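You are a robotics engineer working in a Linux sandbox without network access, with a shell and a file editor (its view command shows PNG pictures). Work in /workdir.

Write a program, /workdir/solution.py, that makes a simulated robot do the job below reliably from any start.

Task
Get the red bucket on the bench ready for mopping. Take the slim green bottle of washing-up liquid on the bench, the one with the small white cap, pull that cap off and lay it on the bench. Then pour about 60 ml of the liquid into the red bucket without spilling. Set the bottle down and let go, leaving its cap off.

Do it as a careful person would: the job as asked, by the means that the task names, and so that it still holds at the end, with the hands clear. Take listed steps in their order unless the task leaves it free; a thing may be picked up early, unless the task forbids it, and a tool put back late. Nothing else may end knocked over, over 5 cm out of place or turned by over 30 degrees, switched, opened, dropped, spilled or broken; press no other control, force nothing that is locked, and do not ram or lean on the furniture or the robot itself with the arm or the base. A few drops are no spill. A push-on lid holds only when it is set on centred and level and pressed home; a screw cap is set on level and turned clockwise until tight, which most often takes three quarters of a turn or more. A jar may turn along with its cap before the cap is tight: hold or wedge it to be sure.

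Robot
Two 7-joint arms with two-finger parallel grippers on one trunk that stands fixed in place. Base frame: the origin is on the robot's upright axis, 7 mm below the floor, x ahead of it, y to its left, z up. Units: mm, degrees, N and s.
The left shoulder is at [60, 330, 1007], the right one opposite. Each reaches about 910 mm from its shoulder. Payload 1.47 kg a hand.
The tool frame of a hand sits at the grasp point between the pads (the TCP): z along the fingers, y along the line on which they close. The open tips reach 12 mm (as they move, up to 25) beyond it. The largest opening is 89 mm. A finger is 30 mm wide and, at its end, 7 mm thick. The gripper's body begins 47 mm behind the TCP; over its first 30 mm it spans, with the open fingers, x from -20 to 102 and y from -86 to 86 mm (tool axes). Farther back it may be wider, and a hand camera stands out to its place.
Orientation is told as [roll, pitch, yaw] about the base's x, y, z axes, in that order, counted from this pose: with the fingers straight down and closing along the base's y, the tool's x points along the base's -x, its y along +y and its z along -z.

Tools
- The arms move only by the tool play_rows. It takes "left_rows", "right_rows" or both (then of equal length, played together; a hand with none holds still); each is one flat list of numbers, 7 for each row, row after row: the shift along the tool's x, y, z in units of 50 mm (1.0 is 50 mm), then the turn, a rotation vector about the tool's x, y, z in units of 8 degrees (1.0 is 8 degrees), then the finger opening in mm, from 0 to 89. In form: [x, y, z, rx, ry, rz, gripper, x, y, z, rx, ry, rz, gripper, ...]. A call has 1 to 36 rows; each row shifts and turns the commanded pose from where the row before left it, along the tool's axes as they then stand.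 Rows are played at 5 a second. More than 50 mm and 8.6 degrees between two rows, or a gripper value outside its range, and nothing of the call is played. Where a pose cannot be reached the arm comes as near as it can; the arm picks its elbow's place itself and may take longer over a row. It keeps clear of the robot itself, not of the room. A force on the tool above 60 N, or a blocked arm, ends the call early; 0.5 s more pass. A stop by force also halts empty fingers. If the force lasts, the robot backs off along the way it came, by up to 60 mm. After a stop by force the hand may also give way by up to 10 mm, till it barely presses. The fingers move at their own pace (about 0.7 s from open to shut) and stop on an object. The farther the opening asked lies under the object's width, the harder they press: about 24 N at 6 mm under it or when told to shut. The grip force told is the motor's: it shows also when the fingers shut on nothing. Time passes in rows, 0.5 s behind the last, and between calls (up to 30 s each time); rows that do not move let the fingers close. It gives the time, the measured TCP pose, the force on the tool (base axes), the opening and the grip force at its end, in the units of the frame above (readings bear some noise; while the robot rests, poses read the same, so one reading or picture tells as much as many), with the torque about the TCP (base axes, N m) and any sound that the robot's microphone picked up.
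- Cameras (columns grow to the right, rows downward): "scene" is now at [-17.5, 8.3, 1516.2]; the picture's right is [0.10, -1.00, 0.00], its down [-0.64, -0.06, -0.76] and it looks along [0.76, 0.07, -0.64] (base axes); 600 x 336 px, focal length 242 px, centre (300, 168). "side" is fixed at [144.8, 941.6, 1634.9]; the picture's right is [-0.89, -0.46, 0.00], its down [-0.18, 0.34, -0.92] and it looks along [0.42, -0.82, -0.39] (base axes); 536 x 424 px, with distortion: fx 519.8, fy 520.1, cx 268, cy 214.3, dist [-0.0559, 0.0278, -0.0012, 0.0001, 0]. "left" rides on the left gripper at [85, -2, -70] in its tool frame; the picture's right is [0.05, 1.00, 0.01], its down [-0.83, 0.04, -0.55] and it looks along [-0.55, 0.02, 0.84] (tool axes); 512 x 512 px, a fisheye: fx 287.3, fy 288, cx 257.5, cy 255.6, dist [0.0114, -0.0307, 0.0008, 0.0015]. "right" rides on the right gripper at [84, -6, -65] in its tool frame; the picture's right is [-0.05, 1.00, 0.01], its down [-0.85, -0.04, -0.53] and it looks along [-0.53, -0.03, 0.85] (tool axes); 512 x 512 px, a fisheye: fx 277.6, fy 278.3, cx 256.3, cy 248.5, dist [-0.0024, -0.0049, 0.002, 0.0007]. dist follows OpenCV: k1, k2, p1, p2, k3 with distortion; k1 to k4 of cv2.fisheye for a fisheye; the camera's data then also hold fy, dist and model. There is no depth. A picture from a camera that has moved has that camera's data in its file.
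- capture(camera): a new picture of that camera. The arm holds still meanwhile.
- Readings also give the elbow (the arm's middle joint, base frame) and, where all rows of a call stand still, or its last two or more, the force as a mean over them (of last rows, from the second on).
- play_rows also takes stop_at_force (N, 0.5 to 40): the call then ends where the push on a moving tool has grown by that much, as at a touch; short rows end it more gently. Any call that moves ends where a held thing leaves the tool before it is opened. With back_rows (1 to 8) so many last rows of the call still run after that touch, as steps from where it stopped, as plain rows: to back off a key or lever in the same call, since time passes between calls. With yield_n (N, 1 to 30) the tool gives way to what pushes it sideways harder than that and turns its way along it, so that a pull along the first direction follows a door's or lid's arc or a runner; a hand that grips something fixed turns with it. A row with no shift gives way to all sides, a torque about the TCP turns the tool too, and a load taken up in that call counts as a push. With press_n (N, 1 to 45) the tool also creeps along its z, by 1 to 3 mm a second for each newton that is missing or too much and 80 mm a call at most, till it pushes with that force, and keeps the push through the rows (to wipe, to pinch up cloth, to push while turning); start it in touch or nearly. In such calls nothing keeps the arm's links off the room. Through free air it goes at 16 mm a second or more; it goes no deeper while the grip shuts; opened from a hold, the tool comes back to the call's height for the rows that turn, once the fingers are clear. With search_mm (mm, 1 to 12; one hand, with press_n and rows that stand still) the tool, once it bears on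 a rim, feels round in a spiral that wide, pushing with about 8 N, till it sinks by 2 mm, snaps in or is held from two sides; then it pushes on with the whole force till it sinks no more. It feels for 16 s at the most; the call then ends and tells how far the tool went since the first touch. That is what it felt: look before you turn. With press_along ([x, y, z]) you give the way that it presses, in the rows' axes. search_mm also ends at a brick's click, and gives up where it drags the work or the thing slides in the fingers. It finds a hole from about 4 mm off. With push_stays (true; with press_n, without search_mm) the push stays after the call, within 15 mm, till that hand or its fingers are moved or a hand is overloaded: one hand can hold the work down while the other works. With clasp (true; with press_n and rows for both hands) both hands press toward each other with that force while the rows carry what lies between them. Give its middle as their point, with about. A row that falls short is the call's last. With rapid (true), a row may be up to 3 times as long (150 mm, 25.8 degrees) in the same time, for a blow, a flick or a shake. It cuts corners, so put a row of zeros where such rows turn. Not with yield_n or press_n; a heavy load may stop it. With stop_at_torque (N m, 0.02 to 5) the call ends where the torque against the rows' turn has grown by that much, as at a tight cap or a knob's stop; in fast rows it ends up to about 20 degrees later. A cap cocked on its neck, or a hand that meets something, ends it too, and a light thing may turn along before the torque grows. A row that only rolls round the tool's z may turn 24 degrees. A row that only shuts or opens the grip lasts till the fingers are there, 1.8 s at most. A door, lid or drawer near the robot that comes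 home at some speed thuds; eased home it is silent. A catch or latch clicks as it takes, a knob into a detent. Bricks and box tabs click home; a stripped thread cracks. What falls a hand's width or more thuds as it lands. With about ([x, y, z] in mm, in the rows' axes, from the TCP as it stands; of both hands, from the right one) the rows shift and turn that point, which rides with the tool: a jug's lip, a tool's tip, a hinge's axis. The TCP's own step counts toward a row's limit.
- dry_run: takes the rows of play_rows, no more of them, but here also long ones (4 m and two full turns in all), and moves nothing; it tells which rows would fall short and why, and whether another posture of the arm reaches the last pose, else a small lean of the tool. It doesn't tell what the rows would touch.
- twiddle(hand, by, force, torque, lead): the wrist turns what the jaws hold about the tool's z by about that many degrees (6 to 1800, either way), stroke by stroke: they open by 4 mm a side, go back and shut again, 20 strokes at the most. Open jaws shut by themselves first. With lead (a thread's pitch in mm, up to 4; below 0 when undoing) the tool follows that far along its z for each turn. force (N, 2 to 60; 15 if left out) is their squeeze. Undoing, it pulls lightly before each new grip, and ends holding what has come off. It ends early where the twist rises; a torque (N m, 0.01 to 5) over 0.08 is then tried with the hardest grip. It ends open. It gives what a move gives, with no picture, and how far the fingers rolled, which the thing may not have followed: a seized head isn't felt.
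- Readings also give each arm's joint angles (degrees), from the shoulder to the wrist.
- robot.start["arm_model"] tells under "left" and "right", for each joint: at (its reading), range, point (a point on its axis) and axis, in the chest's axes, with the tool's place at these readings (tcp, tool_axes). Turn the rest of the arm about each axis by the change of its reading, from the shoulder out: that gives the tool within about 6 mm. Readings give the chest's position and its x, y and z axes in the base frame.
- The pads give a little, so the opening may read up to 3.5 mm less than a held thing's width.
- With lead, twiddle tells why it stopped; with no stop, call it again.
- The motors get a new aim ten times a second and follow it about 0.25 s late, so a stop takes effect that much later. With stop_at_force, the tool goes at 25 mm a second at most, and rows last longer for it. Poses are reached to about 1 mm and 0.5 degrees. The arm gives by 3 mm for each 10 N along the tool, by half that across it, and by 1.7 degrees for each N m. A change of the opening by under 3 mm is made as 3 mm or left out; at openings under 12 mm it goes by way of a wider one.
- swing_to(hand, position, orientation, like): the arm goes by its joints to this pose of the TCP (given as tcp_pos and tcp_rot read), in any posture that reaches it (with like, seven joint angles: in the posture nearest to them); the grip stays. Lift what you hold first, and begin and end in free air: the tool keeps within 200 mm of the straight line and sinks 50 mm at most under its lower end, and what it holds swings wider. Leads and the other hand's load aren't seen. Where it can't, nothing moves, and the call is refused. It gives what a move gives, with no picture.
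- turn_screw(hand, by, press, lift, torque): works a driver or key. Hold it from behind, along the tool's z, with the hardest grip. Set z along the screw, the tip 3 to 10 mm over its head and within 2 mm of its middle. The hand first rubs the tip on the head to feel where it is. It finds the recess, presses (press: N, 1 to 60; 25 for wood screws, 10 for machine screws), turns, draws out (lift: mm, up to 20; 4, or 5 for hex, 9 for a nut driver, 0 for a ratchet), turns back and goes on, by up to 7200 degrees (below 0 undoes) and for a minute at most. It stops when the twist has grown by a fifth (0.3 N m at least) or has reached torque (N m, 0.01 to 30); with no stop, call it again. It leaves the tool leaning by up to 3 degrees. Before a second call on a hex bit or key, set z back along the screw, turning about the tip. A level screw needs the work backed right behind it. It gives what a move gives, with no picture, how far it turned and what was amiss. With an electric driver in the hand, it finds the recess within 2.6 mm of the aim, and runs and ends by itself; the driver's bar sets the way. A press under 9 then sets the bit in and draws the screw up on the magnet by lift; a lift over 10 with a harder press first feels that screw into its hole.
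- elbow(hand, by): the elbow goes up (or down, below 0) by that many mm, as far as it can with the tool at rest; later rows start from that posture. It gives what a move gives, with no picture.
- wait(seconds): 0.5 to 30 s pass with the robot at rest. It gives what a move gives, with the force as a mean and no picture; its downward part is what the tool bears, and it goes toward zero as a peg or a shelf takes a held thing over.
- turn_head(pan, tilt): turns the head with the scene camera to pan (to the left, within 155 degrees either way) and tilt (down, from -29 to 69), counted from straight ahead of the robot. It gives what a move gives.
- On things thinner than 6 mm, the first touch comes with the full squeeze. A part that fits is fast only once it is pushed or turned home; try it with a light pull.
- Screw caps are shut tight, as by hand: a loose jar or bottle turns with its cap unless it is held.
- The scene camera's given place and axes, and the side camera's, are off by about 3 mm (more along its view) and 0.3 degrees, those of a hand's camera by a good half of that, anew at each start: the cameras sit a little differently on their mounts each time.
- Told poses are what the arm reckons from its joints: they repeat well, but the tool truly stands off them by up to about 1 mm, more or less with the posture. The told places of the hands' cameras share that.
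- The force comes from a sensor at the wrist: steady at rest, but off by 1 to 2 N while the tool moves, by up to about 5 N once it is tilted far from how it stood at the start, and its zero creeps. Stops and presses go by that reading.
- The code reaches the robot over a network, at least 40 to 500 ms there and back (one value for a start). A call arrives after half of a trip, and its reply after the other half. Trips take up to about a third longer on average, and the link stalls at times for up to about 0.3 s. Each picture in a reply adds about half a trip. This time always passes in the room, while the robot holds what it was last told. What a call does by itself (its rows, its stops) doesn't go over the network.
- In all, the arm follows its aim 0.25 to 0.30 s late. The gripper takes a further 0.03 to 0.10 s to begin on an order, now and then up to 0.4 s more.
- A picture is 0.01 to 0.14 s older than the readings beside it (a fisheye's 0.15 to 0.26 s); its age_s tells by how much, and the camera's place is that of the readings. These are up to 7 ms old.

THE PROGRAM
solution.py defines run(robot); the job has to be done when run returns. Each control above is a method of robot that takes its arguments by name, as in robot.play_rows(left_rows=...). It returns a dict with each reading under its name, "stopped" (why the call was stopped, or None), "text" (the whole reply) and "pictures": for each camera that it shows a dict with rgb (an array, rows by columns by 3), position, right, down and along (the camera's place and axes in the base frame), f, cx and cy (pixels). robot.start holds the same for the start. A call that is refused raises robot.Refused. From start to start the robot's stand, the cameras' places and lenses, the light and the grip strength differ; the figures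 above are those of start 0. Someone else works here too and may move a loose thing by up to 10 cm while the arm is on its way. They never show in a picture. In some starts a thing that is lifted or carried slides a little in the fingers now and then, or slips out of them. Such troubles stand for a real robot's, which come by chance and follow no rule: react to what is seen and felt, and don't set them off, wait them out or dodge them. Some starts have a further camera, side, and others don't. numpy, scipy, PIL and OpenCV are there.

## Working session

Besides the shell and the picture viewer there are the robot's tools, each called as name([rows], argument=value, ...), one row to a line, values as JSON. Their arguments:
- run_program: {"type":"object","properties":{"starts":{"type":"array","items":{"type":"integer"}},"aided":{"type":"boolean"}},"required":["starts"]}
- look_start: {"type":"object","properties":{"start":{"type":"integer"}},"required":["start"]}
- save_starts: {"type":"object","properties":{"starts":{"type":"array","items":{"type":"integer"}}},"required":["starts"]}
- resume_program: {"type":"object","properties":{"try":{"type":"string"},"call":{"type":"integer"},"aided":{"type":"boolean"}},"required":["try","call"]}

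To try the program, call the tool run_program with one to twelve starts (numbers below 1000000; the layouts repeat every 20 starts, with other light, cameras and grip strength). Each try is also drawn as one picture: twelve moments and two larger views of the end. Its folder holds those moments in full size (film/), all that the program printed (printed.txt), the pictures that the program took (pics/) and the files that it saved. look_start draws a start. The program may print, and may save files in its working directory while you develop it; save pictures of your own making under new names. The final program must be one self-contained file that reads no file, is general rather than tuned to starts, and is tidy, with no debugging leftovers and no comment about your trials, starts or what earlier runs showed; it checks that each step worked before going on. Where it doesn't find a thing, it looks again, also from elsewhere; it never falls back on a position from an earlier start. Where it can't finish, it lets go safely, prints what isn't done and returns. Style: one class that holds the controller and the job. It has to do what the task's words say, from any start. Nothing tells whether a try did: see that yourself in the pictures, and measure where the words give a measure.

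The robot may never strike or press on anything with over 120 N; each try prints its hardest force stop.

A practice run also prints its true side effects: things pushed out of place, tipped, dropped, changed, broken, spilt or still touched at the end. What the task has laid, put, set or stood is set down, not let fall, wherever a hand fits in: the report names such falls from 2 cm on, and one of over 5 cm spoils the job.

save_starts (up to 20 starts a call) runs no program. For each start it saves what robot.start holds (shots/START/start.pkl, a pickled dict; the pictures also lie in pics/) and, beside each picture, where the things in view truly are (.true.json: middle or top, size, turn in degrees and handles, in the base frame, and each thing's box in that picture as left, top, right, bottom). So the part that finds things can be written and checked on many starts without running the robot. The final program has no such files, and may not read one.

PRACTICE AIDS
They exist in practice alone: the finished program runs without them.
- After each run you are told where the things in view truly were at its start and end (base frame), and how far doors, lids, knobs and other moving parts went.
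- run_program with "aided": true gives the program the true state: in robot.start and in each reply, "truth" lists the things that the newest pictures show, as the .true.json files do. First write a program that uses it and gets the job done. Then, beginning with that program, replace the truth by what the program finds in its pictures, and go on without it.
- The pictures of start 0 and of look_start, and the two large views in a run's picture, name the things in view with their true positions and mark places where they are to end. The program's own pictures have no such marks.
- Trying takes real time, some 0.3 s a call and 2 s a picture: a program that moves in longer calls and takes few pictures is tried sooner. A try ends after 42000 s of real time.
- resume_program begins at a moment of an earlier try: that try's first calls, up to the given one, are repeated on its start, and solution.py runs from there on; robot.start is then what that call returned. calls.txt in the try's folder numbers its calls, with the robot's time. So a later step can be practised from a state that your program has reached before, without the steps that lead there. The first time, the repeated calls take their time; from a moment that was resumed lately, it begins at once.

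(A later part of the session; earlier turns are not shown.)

run_program(starts=[3,17,19,7])

```text
start 3: the program ran to its end; ended at 612 s after 368 calls; force stops 0; side effects: dish liquid tipped; spilled 19 ml or g; dish liquid was dropped, not set down; something was spilt; picture: runs/013_start3/film.png
truly, at the start (base frame, mm): washing-up liquid middle [675.0, 213.0, 930.0], turned -8.0 degrees; bucket middle [754.0, -33.0, 952.0], turned 15.0 degrees
truly, at the end (base frame, mm): washing-up liquid middle [769.0, 314.0, 855.0], turned 10.0 degrees; bucket middle [709.0, -55.0, 952.0], turned 10.0 degrees; red bucket bail middle [692.0, 45.0, 965.0], turned to -0.0 degrees (shut 0.0, open 264.0)
truly, parts that move: red bucket bail turns from 0 (shut) to 264 (open) degrees: -0 at the start, -0 to -0 on the way, -0 at the end; top bench drawer slides from 0 (shut) to 475 (open) mm: 0 at the start, 0 to 0 on the way, 0 at the end; second bench drawer slides from 0 (shut) to 475 (open) mm: 0 at the start, 0 to 0 on the way, 0 at the end; spray bottle trigger turns from 0 (shut) to 20 (open) degrees: -0 at the start, -0 to -0 on the way, -0 at the end
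Trouble: the left arm fell short of its aim
Trouble: the bucket has shifted
Trouble: the bucket has shifted
Trouble: the left arm fell short of its aim
Trouble: the bucket has shifted
Trouble: the bucket has shifted
Looking again: no upright bottle in view.
Looking again: no upright bottle in view.
Looking again: no upright bottle in view.
Trouble: the bottle and the bucket were not both found standing
Not done: the dose is not about 60 ml.
Not done: the bottle was not seen standing with the hands clear.
Poured about 0 ml.
cap 2.90

start 17: the program ran to its end; ended at 574 s after 340 calls; force stops 0; side effects: dish liquid tipped; spilled 5 ml or g; dish liquid was dropped, not set down; something was spilt; picture: runs/013_start17/film.png
truly, at the start (base frame, mm): washing-up liquid middle [676.0, 124.0, 933.0], turned 13.0 degrees; bucket middle [712.0, -175.0, 955.0], turned -16.0 degrees
truly, at the end (base frame, mm): washing-up liquid middle [694.0, 93.0, 858.0], turned 58.0 degrees; bucket middle [704.0, -176.0, 955.0], turned -20.0 degrees
truly, parts that move: red bucket bail turns from 0 (shut) to 264 (open) degrees: -0 at the start, -0 to -0 on the way, -0 at the end; top bench drawer slides from 0 (shut) to 475 (open) mm: 0 at the start, 0 to 0 on the way, 0 at the end; second bench drawer slides from 0 (shut) to 475 (open) mm: 0 at the start, 0 to 0 on the way, 0 at the end; spray bottle trigger turns from 0 (shut) to 20 (open) degrees: -0 at the start, -0 to -0 on the way, -0 at the end
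Trouble: the bucket has shifted
Trouble: the left arm fell short of its aim
Trouble: the left arm fell short of its aim
Trouble: the bucket has shifted
Looking again: no upright bottle in view.
Looking again: no upright bottle in view.
Looking again: no upright bottle in view.
Trouble: the bottle and the bucket were not both found standing
Looking again: no upright bottle in view.
Looking again: no upright bottle in view.
Looking again: no upright bottle in view.
Trouble: the bottle and the bucket were not both found standing
Looking again: no upright bottle in view.
Looking again: no upright bottle in view.
Looking again: no upright bottle in view.
Trouble: the bottle and the bucket were not both found standing
Not done: the dose is not about 60 ml.
Not done: the bottle was not seen standing with the hands clear.
Poured about 0 ml.
cap 3.26

start 19: the program ran to its end; ended at 471 s after 282 calls; force stops 0; side effects: dish liquid was dropped, not set down; picture: runs/013_start19/film.png
truly, at the start (base frame, mm): washing-up liquid middle [691.0, 143.0, 923.0], turned 13.0 degrees; bucket middle [708.0, -127.0, 945.0], turned -16.0 degrees
truly, at the end (base frame, mm): washing-up liquid middle [710.0, 27.0, 923.0], turned 9.0 degrees; bucket middle [706.0, -145.0, 945.0], turned -13.0 degrees; red bucket bail middle [729.0, -47.0, 958.0], turned to -0.0 degrees (shut 0.0, open 264.0); washing-up liquid cap middle [666.0, 310.0, 823.0], turned 18.0 degrees; wooden spoon middle [782.0, -349.0, 823.0], turned 85.0 degrees
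truly, parts that move: red bucket bail turns from 0 (shut) to 264 (open) degrees: -0 at the start, -0 to -0 on the way, -0 at the end; top bench drawer slides from 0 (shut) to 475 (open) mm: 0 at the start, 0 to 0 on the way, 0 at the end; second bench drawer slides from 0 (shut) to 475 (open) mm: 0 at the start, 0 to 0 on the way, 0 at the end
Trouble: the bucket has shifted
Trouble: the left arm fell short of its aim
Trouble: the left hand cannot get at the bottle
Trouble: the left hand cannot get at the bottle
Trouble: the left hand cannot get at the bottle
Trouble: the left hand cannot get at the bottle
Not done: the dose is not about 60 ml.
Not done: the bottle was not seen standing with the hands clear.
Poured about 0 ml.
cap 2.61

start 7: the program ran to its end; ended at 442 s after 261 calls; force stops 0; side effects: none; picture: runs/013_start7/film.png
truly, at the start (base frame, mm): washing-up liquid middle [691.0, 159.0, 922.0], turned 10.0 degrees; bucket middle [726.0, -84.0, 944.0], turned 6.0 degrees
truly, at the end (base frame, mm): washing-up liquid middle [792.0, 95.0, 923.0], turned 47.0 degrees; bucket middle [741.0, -80.0, 944.0], turned 33.0 degrees; red bucket bail middle [686.0, 5.0, 957.0], turned to -0.0 degrees (shut 0.0, open 264.0); washing-up liquid cap middle [664.0, 321.0, 822.0], turned 10.0 degrees; wooden spoon middle [749.0, -313.0, 822.0], turned 116.0 degrees
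truly, parts that move: red bucket bail turns from 0 (shut) to 264 (open) degrees: -0 at the start, -0 to -0 on the way, -0 at the end; top bench drawer slides from 0 (shut) to 475 (open) mm: 0 at the start, 0 to 0 on the way, 0 at the end; second bench drawer slides from 0 (shut) to 475 (open) mm: 0 at the start, 0 to 0 on the way, 0 at the end; spray bottle trigger turns from 0 (shut) to 20 (open) degrees: -0 at the start, -0 to -0 on the way, -0 at the end
Trouble: the bucket has shifted
Trouble: the left hand cannot get at the bottle
Trouble: the left hand cannot get at the bottle
Trouble: the left hand cannot get at the bottle
Trouble: the left hand cannot get at the bottle
Trouble: the left hand cannot get at the bottle
Not done: the dose is not about 60 ml.
Not done: the bottle was not seen standing with the hands clear.
Poured about 0 ml.
cap 3.38
```

```bash
cd /workdir; ls; ls dev runs | head -80; wc -l dev/core.py; cat dev/core.py
```

```text
dev
pics
runs
shots
solution.py
start0
dev:
core.py
core_v1.py
kin.py
lib.py
log.py
mont.py
pl.py
pre.py
sh.py
t1.py
t10.py
t11.py
t12.py
t13.py
t14.py
t2.py
t3.py
t4.py
t5.py
t6.py
t7.py
t8.py
t9.py
tail0.py
tail1.py
tail2.py
tail3.py
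vis.py

runs:
002_start0
003_start0
004_start0
004_start1
004_start2
004_start3
005_start0
005_start1
005_start2
005_start3
005_start4
005_start5
006_start1
006_start10
006_start11
006_start14
006_start15
006_start16
006_start18
006_start5
006_start6
006_start7
006_start8
006_start9
008_start0
008_start2
008_start3
008_start4
009_start0
009_start2
009_start3
009_start4
010_start0
010_start12
010_start13
010_start3
011_start3
012_start3
013_start17
013_start19
013_start3
013_start7
667 dev/core.py
"""Uncap the washing-up liquid and pour a dose of it into the red bucket."""
from itertools import product

import cv2
import numpy as np
from scipy.optimize import least_squares
from scipy.spatial.transform import Rotation

UP = np.array([0., 0., 1.])
LEVEL = np.array([1., 1., 0.])
FINGERS_DOWN = np.diag([-1., 1., -1.])

# The robot (mm, degrees; points of the hand in tool axes).
SHOULDER = {'left': np.array([60., 330., 1007.]), 'right': np.array([60., -330., 1007.])}
WRIST_REACH, WRIST_OFFSET, HAND_LENGTH = 645, 76, 247
FOLDED = (15, -35, 0, 150, 0, -20, 0)  # postures, as joint angles
ELBOW_IN = (60, 35, -60, 110, 0, 0, 0)
ELBOW_OUT = (-30, 35, 70, 120, 40, -20, -40)
HAND_POINTS = np.array([*product((-15, 15), (-50, 50), (20,)), (100, 0, -60),
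                        *product((-37, 37), range(-86, 87, 43), (-47, -100, -150, -200))])
TIP_CORNER = np.array([-15., 0., 25.])  # the lowest point of slanting fingers
OPEN = 89

# The things: name, colour and outline as (height, radius) from the foot up.
BOTTLE = ('bottle', 'green', np.array([(0, 32.5), (150, 32.5), (176, 26.4), (200, 7)]))
BUCKET = ('bucket', 'red', np.array([(0, 86.6), (260, 126.7)]))
BOTTLE_WIDTH, MOUTH_HEIGHT = 66, 216
CAP_WIDTH, CAP_HEIGHT, CAP_TOP = 26, 16, 219
RIM_RADIUS, RIM_HEIGHT, FLOOR_RADIUS = 125, 260, 86

# The job (heights over the bench).
GRIP_HEIGHT, GRIP_PITCH = 85, 12
CLEAR_HEIGHT, POUR_HEIGHT = 330, 380
CARRY_TILT, FIRST_TILT, LAST_TILT, DIP = 45, 60, 110, 10
DOSE, DOSE_MARGIN = 60, 2.5  # ml
FULL_FLOW = 20  # ml/s
PUDDLE_EDGE, PUDDLE_SLOPE = 1.9, .052  # depth at the free edge (mm), and its rise per mm inward


class BucketJob:
    """The right hand steadies the bottle and watches; the left one uncaps it and pours."""

    def __init__(self, robot):
        self.robot = robot
        self.troubles = (RuntimeError, robot.Refused)
        self.now = dict(robot.start)
        self.opening = {'left': OPEN, 'right': OPEN}
        self.held = {'left': None, 'right': None}  # the width of what each hand holds
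        self.bottle = self.bucket = None  # the middle of the foot, on the bench
        self.stand = None  # the left hand's pose that sets the bottle down
        self.pouring = None  # its place, its axes with the bottle upright, and the tipping axis
        self.tilt = 0.
        self.bare_bench = self.dry_floor = None  # views to compare later ones with
        self.cap_off = self.cap_laid = False
        self.poured = 0.

    # Geometry

    @staticmethod
    def turn(rotation_vector):
        return Rotation.from_rotvec(rotation_vector, degrees=True).as_matrix()

    @staticmethod
    def heading(azimuth):
        return np.array([np.cos(np.radians(azimuth)), np.sin(np.radians(azimuth)), 0.])

    @staticmethod
    def unit(vectors):
        return vectors / (np.linalg.norm(vectors, axis=-1, keepdims=True) + 1e-9)

    @staticmethod
    def bearing(vector):
        return np.degrees(np.arctan2(vector[1], vector[0]))

    @staticmethod
    def square(half, spacing=1):
        """A level grid of offsets."""
        steps = np.arange(-half, half + 1., spacing)
        return np.dstack(np.meshgrid(steps, steps, 0.))

    def aim(self, azimuth, pitch):
        """Tool axes with the fingers pitched down, closing level, and the camera on top."""
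        return self.turn(azimuth * UP) @ self.turn([0, pitch - 90, 0]) @ np.diag([1., -1., -1.])

    # Controller

    def call(self, tool, **arguments):
        reply = getattr(self.robot, tool)(**arguments)
        self.now.update(reply)
        stopped = reply.get('stopped') or ''
        for hand in self.held:
            empty = self.now[hand + '_width'] < self.opening[hand] + 2
            if self.held[hand] and (empty or f'{hand} hand' in stopped and 'left the tool' in stopped):
                self.held[hand] = None
                raise RuntimeError(f'the {hand} hand lost its hold')
        return reply

    def pose(self, hand):
        angles = Rotation.from_euler('xyz', self.now[hand + '_tcp_rot'], degrees=True)
        return np.array(self.now[hand + '_tcp_pos'], float), angles.as_matrix() @ FINGERS_DOWN

    def joints_for(self, hand, place, axes, posture):
        """The joint angles that give a pose and lie nearest to a posture."""
        model = {key: np.array(value) for key, value in self.robot.start['arm_model'][hand].items()}
        chest, chest_axes = self.now['chest position'], np.transpose(self.now['chest axes'])

        def error(angles):
            point, frame = model['tcp'], model['tool_axes'].T
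            for joint in reversed(range(7)):
                turn = self.turn((angles[joint] - model['at'][joint]) * model['axis'][joint])
                point = model['point'][joint] + turn @ (point - model['point'][joint])
                frame = turn @ frame
            return np.r_[chest + chest_axes @ point - place, 150 * (chest_axes @ frame - axes).ravel(),
                         (angles - posture) * [.1, .4, .1, .02, .1, .02, .1]]

        return least_squares(error, posture, bounds=(-170, 170), max_nfev=40).x.tolist()

    def swing(self, hand, place, axes, posture):
        """Go to a pose in free air by the joints, or else in a straight line."""
        angles = Rotation.from_matrix(axes @ FINGERS_DOWN).as_euler('xyz', degrees=True)
        try:
            reply = self.call('swing_to', hand=hand, position=place.tolist(), orientation=angles.tolist(),
                              like=self.joints_for(hand, place, axes, posture))
        except self.robot.Refused:
            self.move(hand, place, axes)
        else:
            if reply['stopped']:
                raise RuntimeError(f'the {hand} arm was stopped: {reply["stopped"]}')

    def move(self, hand, place, axes=None, step=25., spin=6., **options):
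        """Go straight to a pose. Returns True if an asked-for touch ended the move."""
        start, start_axes = self.pose(hand)
        axes = start_axes if axes is None else axes
        shift = place - start
        twist = Rotation.from_matrix(start_axes.T @ axes).as_rotvec(degrees=True)
        count = int(max(np.linalg.norm(shift) / step, np.linalg.norm(twist) / spin)) + 1
        rows = [[*shift @ start_axes @ self.turn(twist * i / count) / count / 50,
                 *twist / count / 8, self.opening[hand]] for i in range(count)]
        for first in range(0, count, 36):
            options[hand + '_rows'] = np.ravel(rows[first:first + 36]).tolist()
            stopped = self.call('play_rows', **options)['stopped']
            if stopped and 'stop_at_force' in options:
                return True
            if stopped:
                raise RuntimeError(f'the {hand} arm was stopped: {stopped}')
        if np.linalg.norm(self.pose(hand)[0] - place) > 8:
            raise RuntimeError(f'the {hand} arm fell short of its aim')
        return False

    def feel_down(self, lowest):
        """Lower the left hand gently till it, or what it holds, rests on something."""
        load = self.now['left_force'][2]
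        for _ in range(4):
            if not self.move('left', np.r_[self.pose('left')[0][:2], lowest], step=2, stop_at_force=4):
                break
            touch = self.pose('left')[0]
            self.move('left', touch - 1.5 * UP)
            if self.now['left_force'][2] > load + 1.5:
                return touch
        raise RuntimeError('nothing was felt under the left hand')

    def set_fingers(self, hand, opening):
        self.held[hand], self.opening[hand] = None, opening
        self.call('play_rows', **{hand + '_rows': [0, 0, 0, 0, 0, 0, opening]})

    def grip(self, hand, width):
        before = self.opening[hand]
        self.set_fingers(hand, width - 14)
        found = self.now[hand + '_width']
        if abs(found - width) > 4 + .04 * width:
            self.set_fingers(hand, before)
            raise RuntimeError(f'the {hand} fingers closed to {found:.0f} mm, not {width} mm')
        self.held[hand] = found

    # Vision

    def look(self, *cameras):
        return [self.call('capture', camera=name)['pictures'][name] for name in cameras]

    @staticmethod
    def lens(picture, angle):
        if picture.get('model') == 'fisheye':
            return angle * np.polyval([*picture['dist'][::-1], 1], angle ** 2)
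        return np.tan(angle)

    @staticmethod
    def optics(picture):
        return (np.array([picture['right'], picture['down'], picture['along']], float),
                np.array([picture['f'], picture.get('fy', picture['f'])]),
                np.array([picture['cx'], picture['cy']]))

    def sample(self, picture, image, points):
        """The image's values where a 2-D array of base-frame points shows; 0 out of view."""
        axes, focal, centre = self.optics(picture)
        local = (points - picture['position']) @ axes.T
        aside = np.hypot(local[..., 0], local[..., 1]) + 1e-9
        radius = self.lens(picture, np.minimum(np.arctan2(aside, local[..., 2]), 1.4))
        pixels = local[..., :2] * (radius / aside)[..., None] * focal + centre
        return cv2.remap(image, pixels.astype(np.float32), None, cv2.INTER_LINEAR)

    def rays(self, picture, pixels):
        axes, focal, centre = self.optics(picture)
        flat = (pixels - centre) / focal
        radius = np.hypot(*flat.T) + 1e-9
        angles = np.linspace(0, 1.4, 700)
        angle = np.interp(radius, self.lens(picture, angles), angles)
        return np.c_[flat * (np.sin(angle) / radius)[:, None], np.cos(angle)] @ axes

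    @staticmethod
    def balanced(picture):
        """The picture, smoothed and freed of its colour cast."""
        image = cv2.GaussianBlur(np.asarray(picture['rgb'], np.float32), (0, 0), .8) + .01
        usable = image[image.max(2) < 250]
        pale = usable[usable.min(1) >= np.percentile(usable.min(1), 70)]
        return image / np.median(pale / pale.mean(1, keepdims=True), 0)

    def coloured(self, picture, colour):
        """How strongly each pixel shows the colour, and the mask of those that have it."""
        red, green, blue = self.balanced(picture).transpose(2, 0, 1)
        if colour == 'green':
            excess = green - np.maximum(red, blue)
            return np.maximum(excess, 0), np.float32(excess > .22 * (green + 12))
        mask = red - np.maximum(green, .7 * blue) > .16 * (red + green + 20)
        return np.maximum(red - green, 0), np.float32(mask)

    def likeness(self, pictures, thing, feet):
        """For each foot, how well an upright thing there fills its colour's patches (up to 1)."""
        _, colour, outline = thing
        heights, radii = outline.T
        middle = heights[-1] / 2 * UP
        angles = np.radians(np.arange(15, 360, 30))[:, None]
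        total = 0
        for picture in pictures:
            sight = (feet + middle - picture['position'])[:, None]
            side = self.unit(np.cross(sight, UP))
            outward = side * np.cos(angles) + self.unit(np.cross(side, sight)) * np.sin(angles)
            level = outward * LEVEL
            ring = (np.linalg.norm(level, axis=2)[..., None] * radii + outward[..., 2:] * heights).argmax(2)
            border = heights[ring, None] * UP + radii[ring, None] * self.unit(level)
            mask = self.coloured(picture, colour)[1]
            for weight, loop in ((.5, middle + .8 * (border - middle)), (.5, (middle + border) / 2),
                                 (-1, border + 18 * outward)):
                loop = np.hstack([loop, (loop + np.roll(loop, 1, 1)) / 2])
                total = total + weight * self.sample(picture, mask, feet[:, None] + loop).mean(1)
        return total / len(pictures)

    def edge_rays(self, picture, colour):
        """Per edge pixel of the colour: the eye, its ray, and the ray one pixel farther in."""
        strength, mask = self.coloured(picture, colour)
        strength *= 1000 / max(np.percentile(strength, 99.7), 15)
        slope = np.dstack([cv2.Sobel(strength, cv2.CV_32F, *way) for way in ((1, 0), (0, 1))])
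        edges = cv2.Canny(*cv2.split(slope.clip(-3e4, 3e4).astype(np.int16)), 200, 400, L2gradient=True)
        edges = (edges > 0) & (cv2.dilate(mask, np.ones((5, 5))) > 0)
        pixels = np.argwhere(edges)[:, ::-1]
        inward = slope[edges] / np.linalg.norm(slope[edges], axis=1, keepdims=True)
        return np.stack([np.tile(picture['position'], (len(pixels), 1)),
                         self.rays(picture, pixels), self.rays(picture, pixels + inward)])

    @staticmethod
    def graze(outline, eyes, rays):
        """By how much rays pass a convex round body at the origin, and at which height."""
        heights, radii = outline.T
        normals = np.c_[np.diff(heights), -np.diff(radii)]
        normals /= np.linalg.norm(normals, axis=1, keepdims=True)
        offsets = np.r_[normals[:, 0] * radii[:-1] + normals[:, 1] * heights[:-1], heights[-1], 0]
        normals = np.vstack([normals, [0, 1], [0, -1]])

        def gap(distance):
            x, y, z = (eyes + rays * distance[:, None]).T
            return (normals @ [np.hypot(x, y), z] - offsets[:, None]).max(0)

        nearest = ((heights[-1] / 2 * UP - eyes) * rays).sum(1)
        for stride in 128 / 2. ** np.arange(13):
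            nearest -= stride * np.sign(gap(nearest + .005) - gap(nearest - .005))
        return gap(nearest), eyes[:, 2] + rays[:, 2] * nearest

    def find(self, pictures, thing, around, spread, spacing=10):
        """The foot of the upright thing, sought within spread (x, y, z) of where it is expected."""
        name, colour, outline = thing
        grid = np.meshgrid(*[np.arange(-half, half + 1, spacing) for half in spread])
        offsets = np.stack(grid, -1).reshape(-1, 3)
        scores = self.likeness(pictures, thing, around + offsets) - .12 * offsets.any(1)
        foot = around + offsets[scores.argmax()]
        free = np.eye(3)[np.nonzero(spread)]
        eyes, rays, inner = np.concatenate([self.edge_rays(p, colour) for p in pictures], 1)
        for tolerance in (25, 12, 6, 3):
            gap, height = self.graze(outline, eyes - foot, rays)
            pixel = np.linalg.norm(eyes - foot - 130 * UP, axis=1) / 270
            use = ((abs(gap) < tolerance + pixel) & (height > outline[0, 1] / 3)
                   & (gap - self.graze(outline, eyes - foot, inner)[0] > .4 * pixel)
< truncated lines 372-443 >
...:
        """The volume (ml) and middle of the low, dark dome that the thick liquid settles into."""
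        cells = self.square(100)
        radius = np.linalg.norm(cells, axis=2)
        ratio = self.floor_redness(picture) / self.dry_floor
        ratio /= np.median(ratio[radius > FLOOR_RADIUS + 9])
        wet = np.uint8((ratio < .6) & (radius < FLOOR_RADIUS + 6))
        wet = cv2.morphologyEx(wet, cv2.MORPH_OPEN, np.ones((7, 7))) > 0
        if not wet.any():
            return 0., self.bucket
        inward = cv2.distanceTransform(np.uint8(wet | (radius > FLOOR_RADIUS - 6)), cv2.DIST_L2, 5)
        depth = PUDDLE_EDGE + PUDDLE_SLOPE * np.minimum(inward[wet], 2 * FLOOR_RADIUS)
        return depth.sum() / 1000, self.bucket + cells[wet].mean(0)

    # Ways in and out

    def approach(self, hand, place, slants, obstacles, margin=12):
        """Tool axes for the first (azimuth, pitch) that is in reach and clear of the obstacles."""
        for slant in slants:
            axes = self.aim(*slant)
            x, y, z = (place - SHOULDER[hand]) @ axes
            room = [WRIST_REACH - np.hypot(z - HAND_LENGTH, np.hypot(x, y) + WRIST_OFFSET * (slant[1] < 25))]
            for foot, radius, height in obstacles:
                x, y, z = (place - foot + HAND_POINTS @ axes.T).T
                room.append(np.maximum(np.hypot(x, y) - radius, z - height).min())
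            if min(room) > margin:
                return axes
        return None

    def side_approach(self, hand, foot, margin=12):
        azimuths = (15, 25, 35, 5, 45) if hand == 'right' else (-20, -30, -10, -40, -50, -60)
        return self.approach(hand, foot + GRIP_HEIGHT * UP, product(azimuths, [GRIP_PITCH]),
                             [(self.bucket, RIM_RADIUS, RIM_HEIGHT)], margin)

    def reaching_down(self, point):
        """The steepest tool axes with which the left hand comfortably reaches a point."""
        offset = (point - SHOULDER['left']) * LEVEL
        return self.aim(self.bearing(offset) - 10, np.interp(np.linalg.norm(offset), [680, 860], [72, 35]))

    def withdraw(self, hand):
        """Take an empty hand off the bottle and up, above all that stands on the bench."""
        place, axes = self.pose(hand)
        offset = place - self.bottle
        if offset[2] < MOUTH_HEIGHT and np.linalg.norm(offset * LEVEL) < 80:
            place = place - 95 * self.unit(axes[:, 2] * LEVEL) + 70 * UP
            self.move(hand, place, step=14)
        if offset[2] < CLEAR_HEIGHT - 10:
            self.move(hand, np.r_[place[:2], self.bottle[2] + CLEAR_HEIGHT])

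    def let_go(self):
        """Put down what the left hand carries and take both hands clear."""
        if self.held['left'] == BOTTLE_WIDTH:
            self.set_bottle_down()
        elif self.held['left'] and self.cap_off:
            self.feel_down(self.bottle[2])
        for hand in ('left', 'right'):
            if self.opening[hand] != OPEN:
                self.set_fingers(hand, OPEN)
            if self.bottle is not None:
                self.withdraw(hand)

    def survey(self):
        """Find bucket and bottle with three cameras, from other places if need be."""
        for pan, offset in ((0, (0, 0, 0)), (20, (0, 120, 80)), (-20, (0, -120, 80))):
            for hand, side in (('right', -1), ('left', 1)):
                self.swing(hand, np.add([470., 230 * side, 1200], offset), self.aim(-20 * side, 14), FOLDED)
            self.call('turn_head', pan=pan, tilt=38)
            pictures = self.look('left', 'right', 'scene')
            try:
                self.bucket = self.find(pictures, BUCKET, [700., 0, 820], (300, 540, 120), 20)
                self.bottle = self.find(pictures, BOTTLE, [680., 0, self.bucket[2]], (260, 540, 0))
                return pictures
            except RuntimeError as trouble:
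                print(f'Looking again: {trouble}.')
        raise RuntimeError('the bottle and the bucket were not both found standing')

    # The bottle

    def face_bottle(self, hand):
        """Bring the open hand in front of the bottle, till a fresh look shows it lined up."""
        for arrival in range(4):
            expected, axes = self.bottle, self.side_approach(hand, self.bottle, margin=6)
            if axes is None:
                raise RuntimeError(f'the {hand} hand cannot get at the bottle')
            ahead = self.unit(axes[:, 2] * LEVEL)
            if arrival == 0:
                self.swing(hand, self.bottle - 140 * ahead + CLEAR_HEIGHT * UP, axes,
                           ELBOW_OUT if hand == 'right' else FOLDED)
            else:
                self.move(hand, self.bottle - 100 * ahead + (GRIP_HEIGHT + 70) * UP, axes)
            pictures = self.look(hand, 'left' if hand == 'right' else 'right')
            self.bucket = self.find_again(pictures, BUCKET, self.bucket)
            self.bottle = self.find_again(pictures[:1], BOTTLE, self.bottle)
            if arrival and np.linalg.norm(self.bottle - expected) < 15:
                return pictures[0]
        raise RuntimeError('the bottle does not stay in its place')

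    def grasp_bottle(self, hand):
        ahead = self.unit(self.pose(hand)[1][:, 2] * LEVEL)
        self.move(hand, self.bottle - 65 * ahead + (GRIP_HEIGHT + 30) * UP, step=14)
        if np.linalg.norm(self.find_again(self.look(hand), BOTTLE, self.bottle) - self.bottle) > 10:
            raise RuntimeError('the bottle has shifted')
        self.move(hand, self.bottle - 4 * ahead + GRIP_HEIGHT * UP, step=12)
        self.grip(hand, BOTTLE_WIDTH)
        place, axes = self.pose(hand)
        across = axes[:, 1] * LEVEL
        self.bottle = self.bottle + (place - self.bottle) @ across * across

    def lift_bottle(self):
        unloaded = self.now['left_force'][2]
        self.grasp_bottle('left')
        self.stand, self.tilt = self.pose('left'), 0.
        self.move('left', self.stand[0] + 40 * UP, step=6)
        if self.now['left_force'][2] > unloaded - .8:
            raise RuntimeError('the bottle has not come up with the hand')

    def set_bottle_down(self):
        if self.tilt > CARRY_TILT:
            self.tilt_to(CARRY_TILT, spin=8)
        place, axes = self.stand
        height = self.pose('left')[0][2] - place[2]
        self.move('left', place + height * UP, axes, step=16, spin=4)
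        self.tilt = 0.
        if height > 75:
            self.move('left', place + 75 * UP, step=16)
        self.feel_down(place[2] - 25)
        self.set_fingers('left', OPEN)

    def make_room(self, picture):
        """Shift the bottle to the nearest free place at which both hands can work on it."""
        spots = [spot for spot in self.bottle + self.square(140, 20).reshape(-1, 3)
                 if all(self.side_approach(hand, spot, margin=22) is not None for hand in SHOULDER)]
        if not spots:
            raise RuntimeError('there is no room to work on the bottle')
        spot = self.free_spot(picture, self.bottle, spots)
        self.face_bottle('left')
        self.lift_bottle()
        self.stand = spot + GRIP_HEIGHT * UP, self.side_approach('left', spot)
        self.bottle = spot
        self.let_go()

    # The cap

    def pinch_cap(self, foot, axes):
        """Come down around the cap with the fingers' lowest corners level with its foot."""
        place = foot - axes @ TIP_CORNER - axes[:, 0] * LEVEL * np.interp(-axes[2, 2], [.5, .95], [-10, 11])
        self.move('left', place + 35 * UP, axes, step=15)
        self.set_fingers('left', CAP_WIDTH + 30)
        if self.move('left', place, step=4, stop_at_force=6) and self.pose('left')[0][2] > place[2] + 6:
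            raise RuntimeError('the fingers met something beside the cap')
        self.grip('left', CAP_WIDTH)

    def pull_cap(self):
        """Feel for the cap's top, pinch its side and pull it straight up."""
        axes = self.reaching_down(self.bottle)
        corner = axes @ TIP_CORNER
        on_top = self.bottle + CAP_TOP * UP - corner
        self.swing('left', on_top + 40 * UP - 50 * axes[:, 2], axes, ELBOW_IN)
        self.set_fingers('left', 0)
        self.move('left', on_top + 16 * UP, step=15)
        top = self.feel_down(on_top[2] - 16)[2] + corner[2]
        self.move('left', self.pose('left')[0] + 10 * UP)
        self.pinch_cap(np.r_[self.bottle[:2], top - CAP_HEIGHT - 2], axes)
        self.move('left', self.pose('left')[0] + 32 * UP, step=3)
        self.cap_off = True

    def cap_spot(self, picture):
        """A free place for the cap, a hand's breadth from the bottle on the left arm's side."""
        wish = self.bottle + [-25, 160, 0]
        spots = wish + self.square(50, 10).reshape(-1, 3)
        return self.free_spot(picture, wish, spots[np.linalg.norm(spots - self.bottle, axis=1) > 145])

    def lay_cap(self, spot, axes=None):
        """Set the cap down, let go and see from above whether it stands."""
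        height, axes = self.pose('left')[0][2], self.pose('left')[1] if axes is None else axes
        place = spot - 17 * axes[:, 2] * LEVEL + 29 * UP
        self.move('left', np.r_[place[:2], height], axes)
        self.move('left', place + 22 * UP)
        self.feel_down(place[2] - 15)
        self.set_fingers('left', CAP_WIDTH + 20)
        self.move('left', place + 40 * UP, step=10)
        self.move('left', place + 100 * UP, self.reaching_down(spot))
        self.cap_laid = self.cap_stands(*self.look('left'), spot)

    def uncap(self):
        self.swing('left', self.bottle + [-180, 230, 370], self.aim(-25, 14), FOLDED)
        if self.neck_is_bare(self.face_bottle('right')):
            self.cap_off = True
        else:
            self.grasp_bottle('right')
            spot = self.cap_spot(*self.look('left'))
            self.pull_cap()
            self.lay_cap(spot)
        self.let_go()

    # The dose

    def tilt_to(self, angle, spin=4.):
        place, axes, hinge = self.pouring
        self.move('left', place, self.turn(hinge * angle) @ axes, step=16, spin=spin)
        self.tilt = angle

    def bring_over_bucket(self):
        """Hold the bottle so that tipping it brings its mouth over the point returned."""
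        place, axes = self.stand
        place = np.r_[place[:2], self.bottle[2] + POUR_HEIGHT]
        self.move('left', place, step=16)
        if self.now['left_joint angles'][1] < 0:
            self.swing('left', place, axes, ELBOW_IN)
        pictures = self.look('right')
        self.bucket = self.find_again(pictures, BUCKET, self.bucket)
        grip_height = place[2] - self.find(pictures, BOTTLE, place - GRIP_HEIGHT * UP, (20, 20, 70))[2]
        if grip_height > GRIP_HEIGHT + 35:
            raise RuntimeError('the bottle has slid too far in the fingers')
        offset = (self.bucket - SHOULDER['left']) * LEVEL
        distance = np.linalg.norm(offset)
        target = self.bucket - np.interp(distance, [890, 1000], [0, 70]) * self.unit(offset)
        azimuth = self.bearing(offset) + np.interp(distance, [830, 950], [15, 40])
        place = target + (MOUTH_HEIGHT - grip_height) * self.heading(azimuth + 90) + POUR_HEIGHT * UP
        self.pouring = place - 8 * self.heading(azimuth), self.aim(azimuth, GRIP_PITCH), self.heading(azimuth)
        self.tilt_to(CARRY_TILT)
        return target

    def dip(self, advance, seconds):
        """Tip the bottle on for a moment and back within one call, and let the liquid settle."""
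        _, upright, hinge = self.pouring
        axis = hinge @ self.pose('left')[1]
        turns = [(DIP + advance) / 2] * 2 + [0] * round(5 * seconds) + [-DIP / 2] * 2 + [0] * 12
        rows = [[0, 0, 0, *axis * turn / 8, self.opening['left']] for turn in turns]
        wanted = self.tilt + advance
        stopped = self.call('play_rows', left_rows=np.ravel(rows).tolist())['stopped']
        self.tilt = Rotation.from_matrix(self.pose('left')[1] @ upright.T).as_rotvec(degrees=True) @ hinge
        if stopped or abs(self.tilt - wanted) > 3:
            raise RuntimeError('the bottle did not tip back')

    def look_into_bucket(self):
        pictures = self.look('right')
        if self.likeness(pictures, BUCKET, self.bucket[None])[0] < .7:
            raise RuntimeError('the bucket has shifted')
        return pictures[0]

    def pour(self, target):
        """Pour in dips too short to overshoot, measuring the puddle after each."""
        self.tilt_to(FIRST_TILT)
        picture = self.look_into_bucket()
        if self.dry_floor is None:
            self.dry_floor = self.floor_redness(picture)
        self.poured, advance = self.puddle(picture)[0], 0
        while self.poured < DOSE - DOSE_MARGIN and self.tilt < LAST_TILT:
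            before = self.poured
            seconds = np.clip((DOSE - before) / FULL_FLOW - .3, .2, 1.6)
            self.dip(advance, seconds)
            self.poured, middle = self.puddle(self.look_into_bucket())
            advance = np.interp((self.poured - before) / (seconds + .3), [1, 6, 14], [2, .5, -1])
            if before < 1 <= self.poured and np.linalg.norm(target - middle) > 12:
                self.pouring = (self.pouring[0] + target - middle, *self.pouring[1:])
                self.tilt_to(self.tilt)

    def dose(self):
        self.swing('right', self.bucket + 420 * UP - 112 * self.heading(60), self.aim(60, 20), ELBOW_OUT)
        if not self.neck_is_bare(self.face_bottle('left')) and not self.cap_laid:
            self.cap_off = False
            raise RuntimeError('the cap is still on')
        self.lift_bottle()
        self.pour(self.bring_over_bucket())
        self.let_go()

    # The whole job

    def work(self):
        """Do what is still to be done; the last survey leaves the hands clear and checks the bottle."""
        pictures = self.survey()
        if not self.cap_off:
            if self.side_approach('right', self.bottle) is None:
                self.make_room(pictures[0])
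                pictures = self.survey()
            self.bare_bench = pictures
            self.uncap()
        if self.poured < DOSE - DOSE_MARGIN:
            self.dose()
            self.survey()

    def attempt(self, step):
        try:
            step()
        except self.troubles as trouble:
            print(f'Trouble: {trouble}')
            return False
        return True

    def run(self):
        for _ in range(6):
            finished = self.attempt(self.work)
            if finished or not any(self.attempt(self.let_go) for _ in range(3)):
                break
        for done, lack in ((self.cap_off, 'the cap is not off'),
                           (self.cap_laid, 'the cap was not seen standing on the bench'),
                           (abs(self.poured - DOSE) < 10, f'the dose is not about {DOSE} ml'),
                           (finished, 'the bottle was not seen standing with the hands clear')):
            if not done:
                print(f'Not done: {lack}.')
        print(f'Poured about {self.poured:.0f} ml.')


def run(robot):
    BucketJob(robot).run()
```

```bash
cd /workdir; sed -n 295,385p dev/core.py; cat dev/log.py dev/tail2.py
```

```text
            fit = least_squares(lambda shift: self.graze(outline, eyes[use] - foot - shift @ free, rays[use])[0] / noise,
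                                np.ones(len(free)), loss='soft_l1', f_scale=tolerance / 6, max_nfev=15)
            foot = foot + fit.x @ free
        else:
            self.last = (pixel[use].sum() / len(pictures), self.likeness(pictures, thing, foot[None])[0])
            if self.likeness(pictures, thing, foot[None])[0] > .3:
                return foot
        raise RuntimeError(f'no upright {name} in view')

    def find_again(self, pictures, thing, foot):
        """Follow a thing that may have been shifted on the bench."""
        return self.find(pictures, thing, foot, (130, 130, 0))

    def neck_is_bare(self, picture):
        side = self.unit(np.cross(self.bottle - picture['position'], UP))
        patch = self.square(4) @ [2 * side, UP, UP]
        neck = self.bottle + (CAP_TOP - CAP_HEIGHT / 2) * UP + patch
        return self.sample(picture, self.coloured(picture, 'green')[1], neck).mean() > .5

    def free_spot(self, picture, wish, spots):
        """The spot nearest the wish with only the bench's colour, or the bottle's, around it."""
        image = cv2.GaussianBlur(self.balanced(picture), (0, 0), 2) + 3
        disc = self.square(60, 10)
        around = np.array(spots)[:, None] + disc[np.linalg.norm(disc, axis=2) <= 60]
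        hues = self.sample(picture, image / image.mean(2, keepdims=True), around)
        foreign = np.linalg.norm(hues - np.median(hues, (0, 1)), axis=2) > .2
        foreign &= self.sample(picture, self.coloured(picture, 'green')[1], around) == 0
        return spots[np.argmin(1500 * foreign.mean(1) + np.linalg.norm(spots - wish, axis=1))]

    @staticmethod
    def ring_mean(image, inner, outer):
        radius = np.hypot(*np.mgrid[-outer:outer + 1, -outer:outer + 1])
        ring = np.float32((radius >= inner) & (radius <= outer))
        return cv2.filter2D(image, -1, ring / ring.sum())

    def cap_stands(self, picture, spot):
        """Whether the cap's smooth top shows on the speckled bench near the spot."""
        top = spot + CAP_HEIGHT * UP + self.square(50)
        light = np.log(self.sample(picture, self.balanced(picture), top).mean(2) + 3)
        roughness = np.log(np.hypot(*np.gradient(light)) + .003)
        contrast = self.ring_mean(roughness, 11, 15) - self.ring_mean(roughness, 0, 8)
        self.last = contrast[25:-25, 25:-25].max()
        return contrast[25:-25, 25:-25].max() > 1.5

    def new_patches(self, before, after):
        """Cap-sized places on the bench where two pictures from one viewpoint differ most."""
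        points = self.bottle + self.square(400, 2)
        views = [self.sample(picture, self.balanced(picture), points) + 3 for picture in (before, after)]
        old, new = [np.log(view.mean(2)) for view in views]
        grey = np.all([np.ptp(view, axis=2) < .4 * view.mean(2) for view in views], 0)
        bench = cv2.erode(np.uint8(grey & (old > np.percentile(old, 80) - 1.2)), np.ones((9, 9))) > 0
        change = new - old - cv2.GaussianBlur(new - old, (0, 0), 12)
        change = np.maximum(abs(change) - np.hypot(*np.gradient(old)) - .03, 0)
        score = (self.ring_mean(change, 0, 9) - 3 * self.ring_mean(change, 14, 20)) * bench
        patches = []
        while len(patches) < 3 and score.max() > .01:
            self.last = score.max()
            patches.append(points.reshape(-1, 3)[score.argmax()])
            score[np.linalg.norm(points - patches[-1], axis=2) < 50] = 0
        return patches

    def floor_redness(self, picture):
        """A map of the bucket's floor and the foot of its wall, one cell per square mm."""
        image = cv2.GaussianBlur(np.asarray(picture['rgb'], np.float32), (0, 0), .8)
        floor = self.bucket + 6 * UP + self.square(100)
        return np.maximum(self.sample(picture, image[..., 0] - image[..., 1], floor), 1)

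    def puddle(self, picture):
        """The volume (ml) and middle of the low, dark dome that the thick liquid settles into."""
        cells = self.square(100)
        radius = np.linalg.norm(cells, axis=2)
        ratio = self.floor_redness(picture) / self.dry_floor
        ratio /= np.median(ratio[radius > FLOOR_RADIUS + 9])
        wet = np.uint8((ratio < .6) & (radius < FLOOR_RADIUS + 6))
        wet = cv2.morphologyEx(wet, cv2.MORPH_OPEN, np.ones((7, 7))) > 0
        if not wet.any():
            return 0., self.bucket
        inward = cv2.distanceTransform(np.uint8(wet | (radius > FLOOR_RADIUS - 6)), cv2.DIST_L2, 5)
        depth = PUDDLE_EDGE + PUDDLE_SLOPE * np.minimum(inward[wet], 2 * FLOOR_RADIUS)
        return depth.sum() / 1000, self.bucket + cells[wet].mean(0)

    # Ways in and out

    def approach(self, hand, place, slants, obstacles, margin=12):
        """Tool axes for the first (azimuth, pitch) that is in reach and clear of the obstacles."""
        for slant in slants:
            axes = self.aim(*slant)
            x, y, z = (place - SHOULDER[hand]) @ axes
            room = [WRIST_REACH - np.hypot(z - HAND_LENGTH, np.hypot(x, y) + WRIST_OFFSET * (slant[1] < 25))]
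            for foot, radius, height in obstacles:
                x, y, z = (place - foot + HAND_POINTS @ axes.T).T


# ---- dev tail
import pickle, traceback
np.set_printoptions(precision=1,suppress=True,linewidth=170)
class Logged(BucketJob):
    def __init__(s,robot):
        super().__init__(robot);s.f=open('log.txt','w');s.n=0;s.D={'calls':[],'pics':[]};s.keep=False;s.note=[]
    def p(s,*a): print(*a,file=s.f,flush=True)
    def call(s,tool,**k):
        s.n+=1
        who='/'.join(f.name for f in traceback.extract_stack()[-5:-1] if f.name not in('run','work','go'))
        try:
            o=super().call(tool,**k)
            if tool=='capture' and s.keep:s.D['pics'].append((s.n,s.now['time'],s.tilt,o['pictures'][k['camera']]))
            return o
        finally:
            o=s.now;h=k.get('hand') or ('right' if 'right_rows' in k else 'left')
            s.D['calls'].append((s.n,who,tool,s.tilt,{a:b for a,b in o.items() if a in('time','stopped') or a.startswith('left_')}))
            if tool=='capture':s.p(s.n,o['time'],who,k['camera'])
            else:s.p(s.n,o['time'],who,h[0],*[np.array(o[h+q]) for q in['_tcp_pos','_force','_width']],np.round(o[h+'_joint angles']).astype(int),(o['stopped'] or '')[:60],[l for l in o['text'].split('\n') if 'heard' in l] or '')
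    def find(s,P,thing,*a):
        try:
            r=None;r=super().find(P,thing,*a);return r
        finally:s.p('   found',thing[0],r,np.round(s.last,2).tolist())
    def go(s,fn):
        try:fn()
        except Exception:s.p(traceback.format_exc());s.note.append(traceback.format_exc()[-300:])
        s.D['state']={k:getattr(s,k,None) for k in('bottle','bucket','pouring','stand','held','opening','cap_off','cap_laid','poured')}
        pickle.dump(s.D,open('D.pkl','wb'));print(*s.note)
CYCLES=40
class Dev(Logged):
    W=()
    def weigh(s):
        """practice only: weigh the standing bottle by many lift/release cycles"""
        up=UP@s.pose('left')[1]*7/50;g=BOTTLE_WIDTH-14;F=[]
        row=lambda v,g:[*map(float,v),0,0,0,g]
        def rd(g):
            o=s.robot.play_rows(left_rows=row(0*up,g));F.append([*o['left_mean force'],*o['left_wrist_torque'],o['left_width']])
        rd(74)
        for i in range(CYCLES):
            s.robot.play_rows(left_rows=row(0*up,g)*4+row(up/2,g)*2);rd(g)
            s.robot.play_rows(left_rows=row(-up/2,g)*2+row(0*up,g)*2+row(0*up,74)*4+row(up/4,74)+row(0*up,74)+row(-up/4,74));rd(74)
        F=np.array(F);w=(F[0:-1:2,2]+F[2::2,2])/2-F[1::2,2];s.D.setdefault('weigh',[]).append(F)
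        s.W+=(w[abs(w-np.median(w))<.6].mean(),)
        s.set_fingers('left',OPEN)
    def grip(s,h,w):
        if CYCLES and h=='left' and w>50 and s.cap_off and not s.W:s.weigh()
        super().grip(h,w)
    def set_bottle_down(s):
        super().set_bottle_down()
        if s.poured>0 and CYCLES:s.weigh();s.note.append('weighed %.1f g of %.0f'%((s.W[0]-s.W[-1])/.00981,s.W[0]/.00981))
    def puddle(s,*a):
        v,m=super().puddle(*a)
        if v:s.note.append('%.0f:%.0f'%(s.tilt+DIP,v));s.p('   puddle',v,m-s.bucket)
        return v,m
    def cap_stands(s,*a):
        r=super().cap_stands(*a);s.note.append('cap %.2f'%s.last);return r
    def pour(s,t):
        s.keep=True
        try:super().pour(t)
        finally:s.keep=False;s.D['K']=s.bucket
def run(robot):
    d=Dev(robot);d.go(d.run)
```

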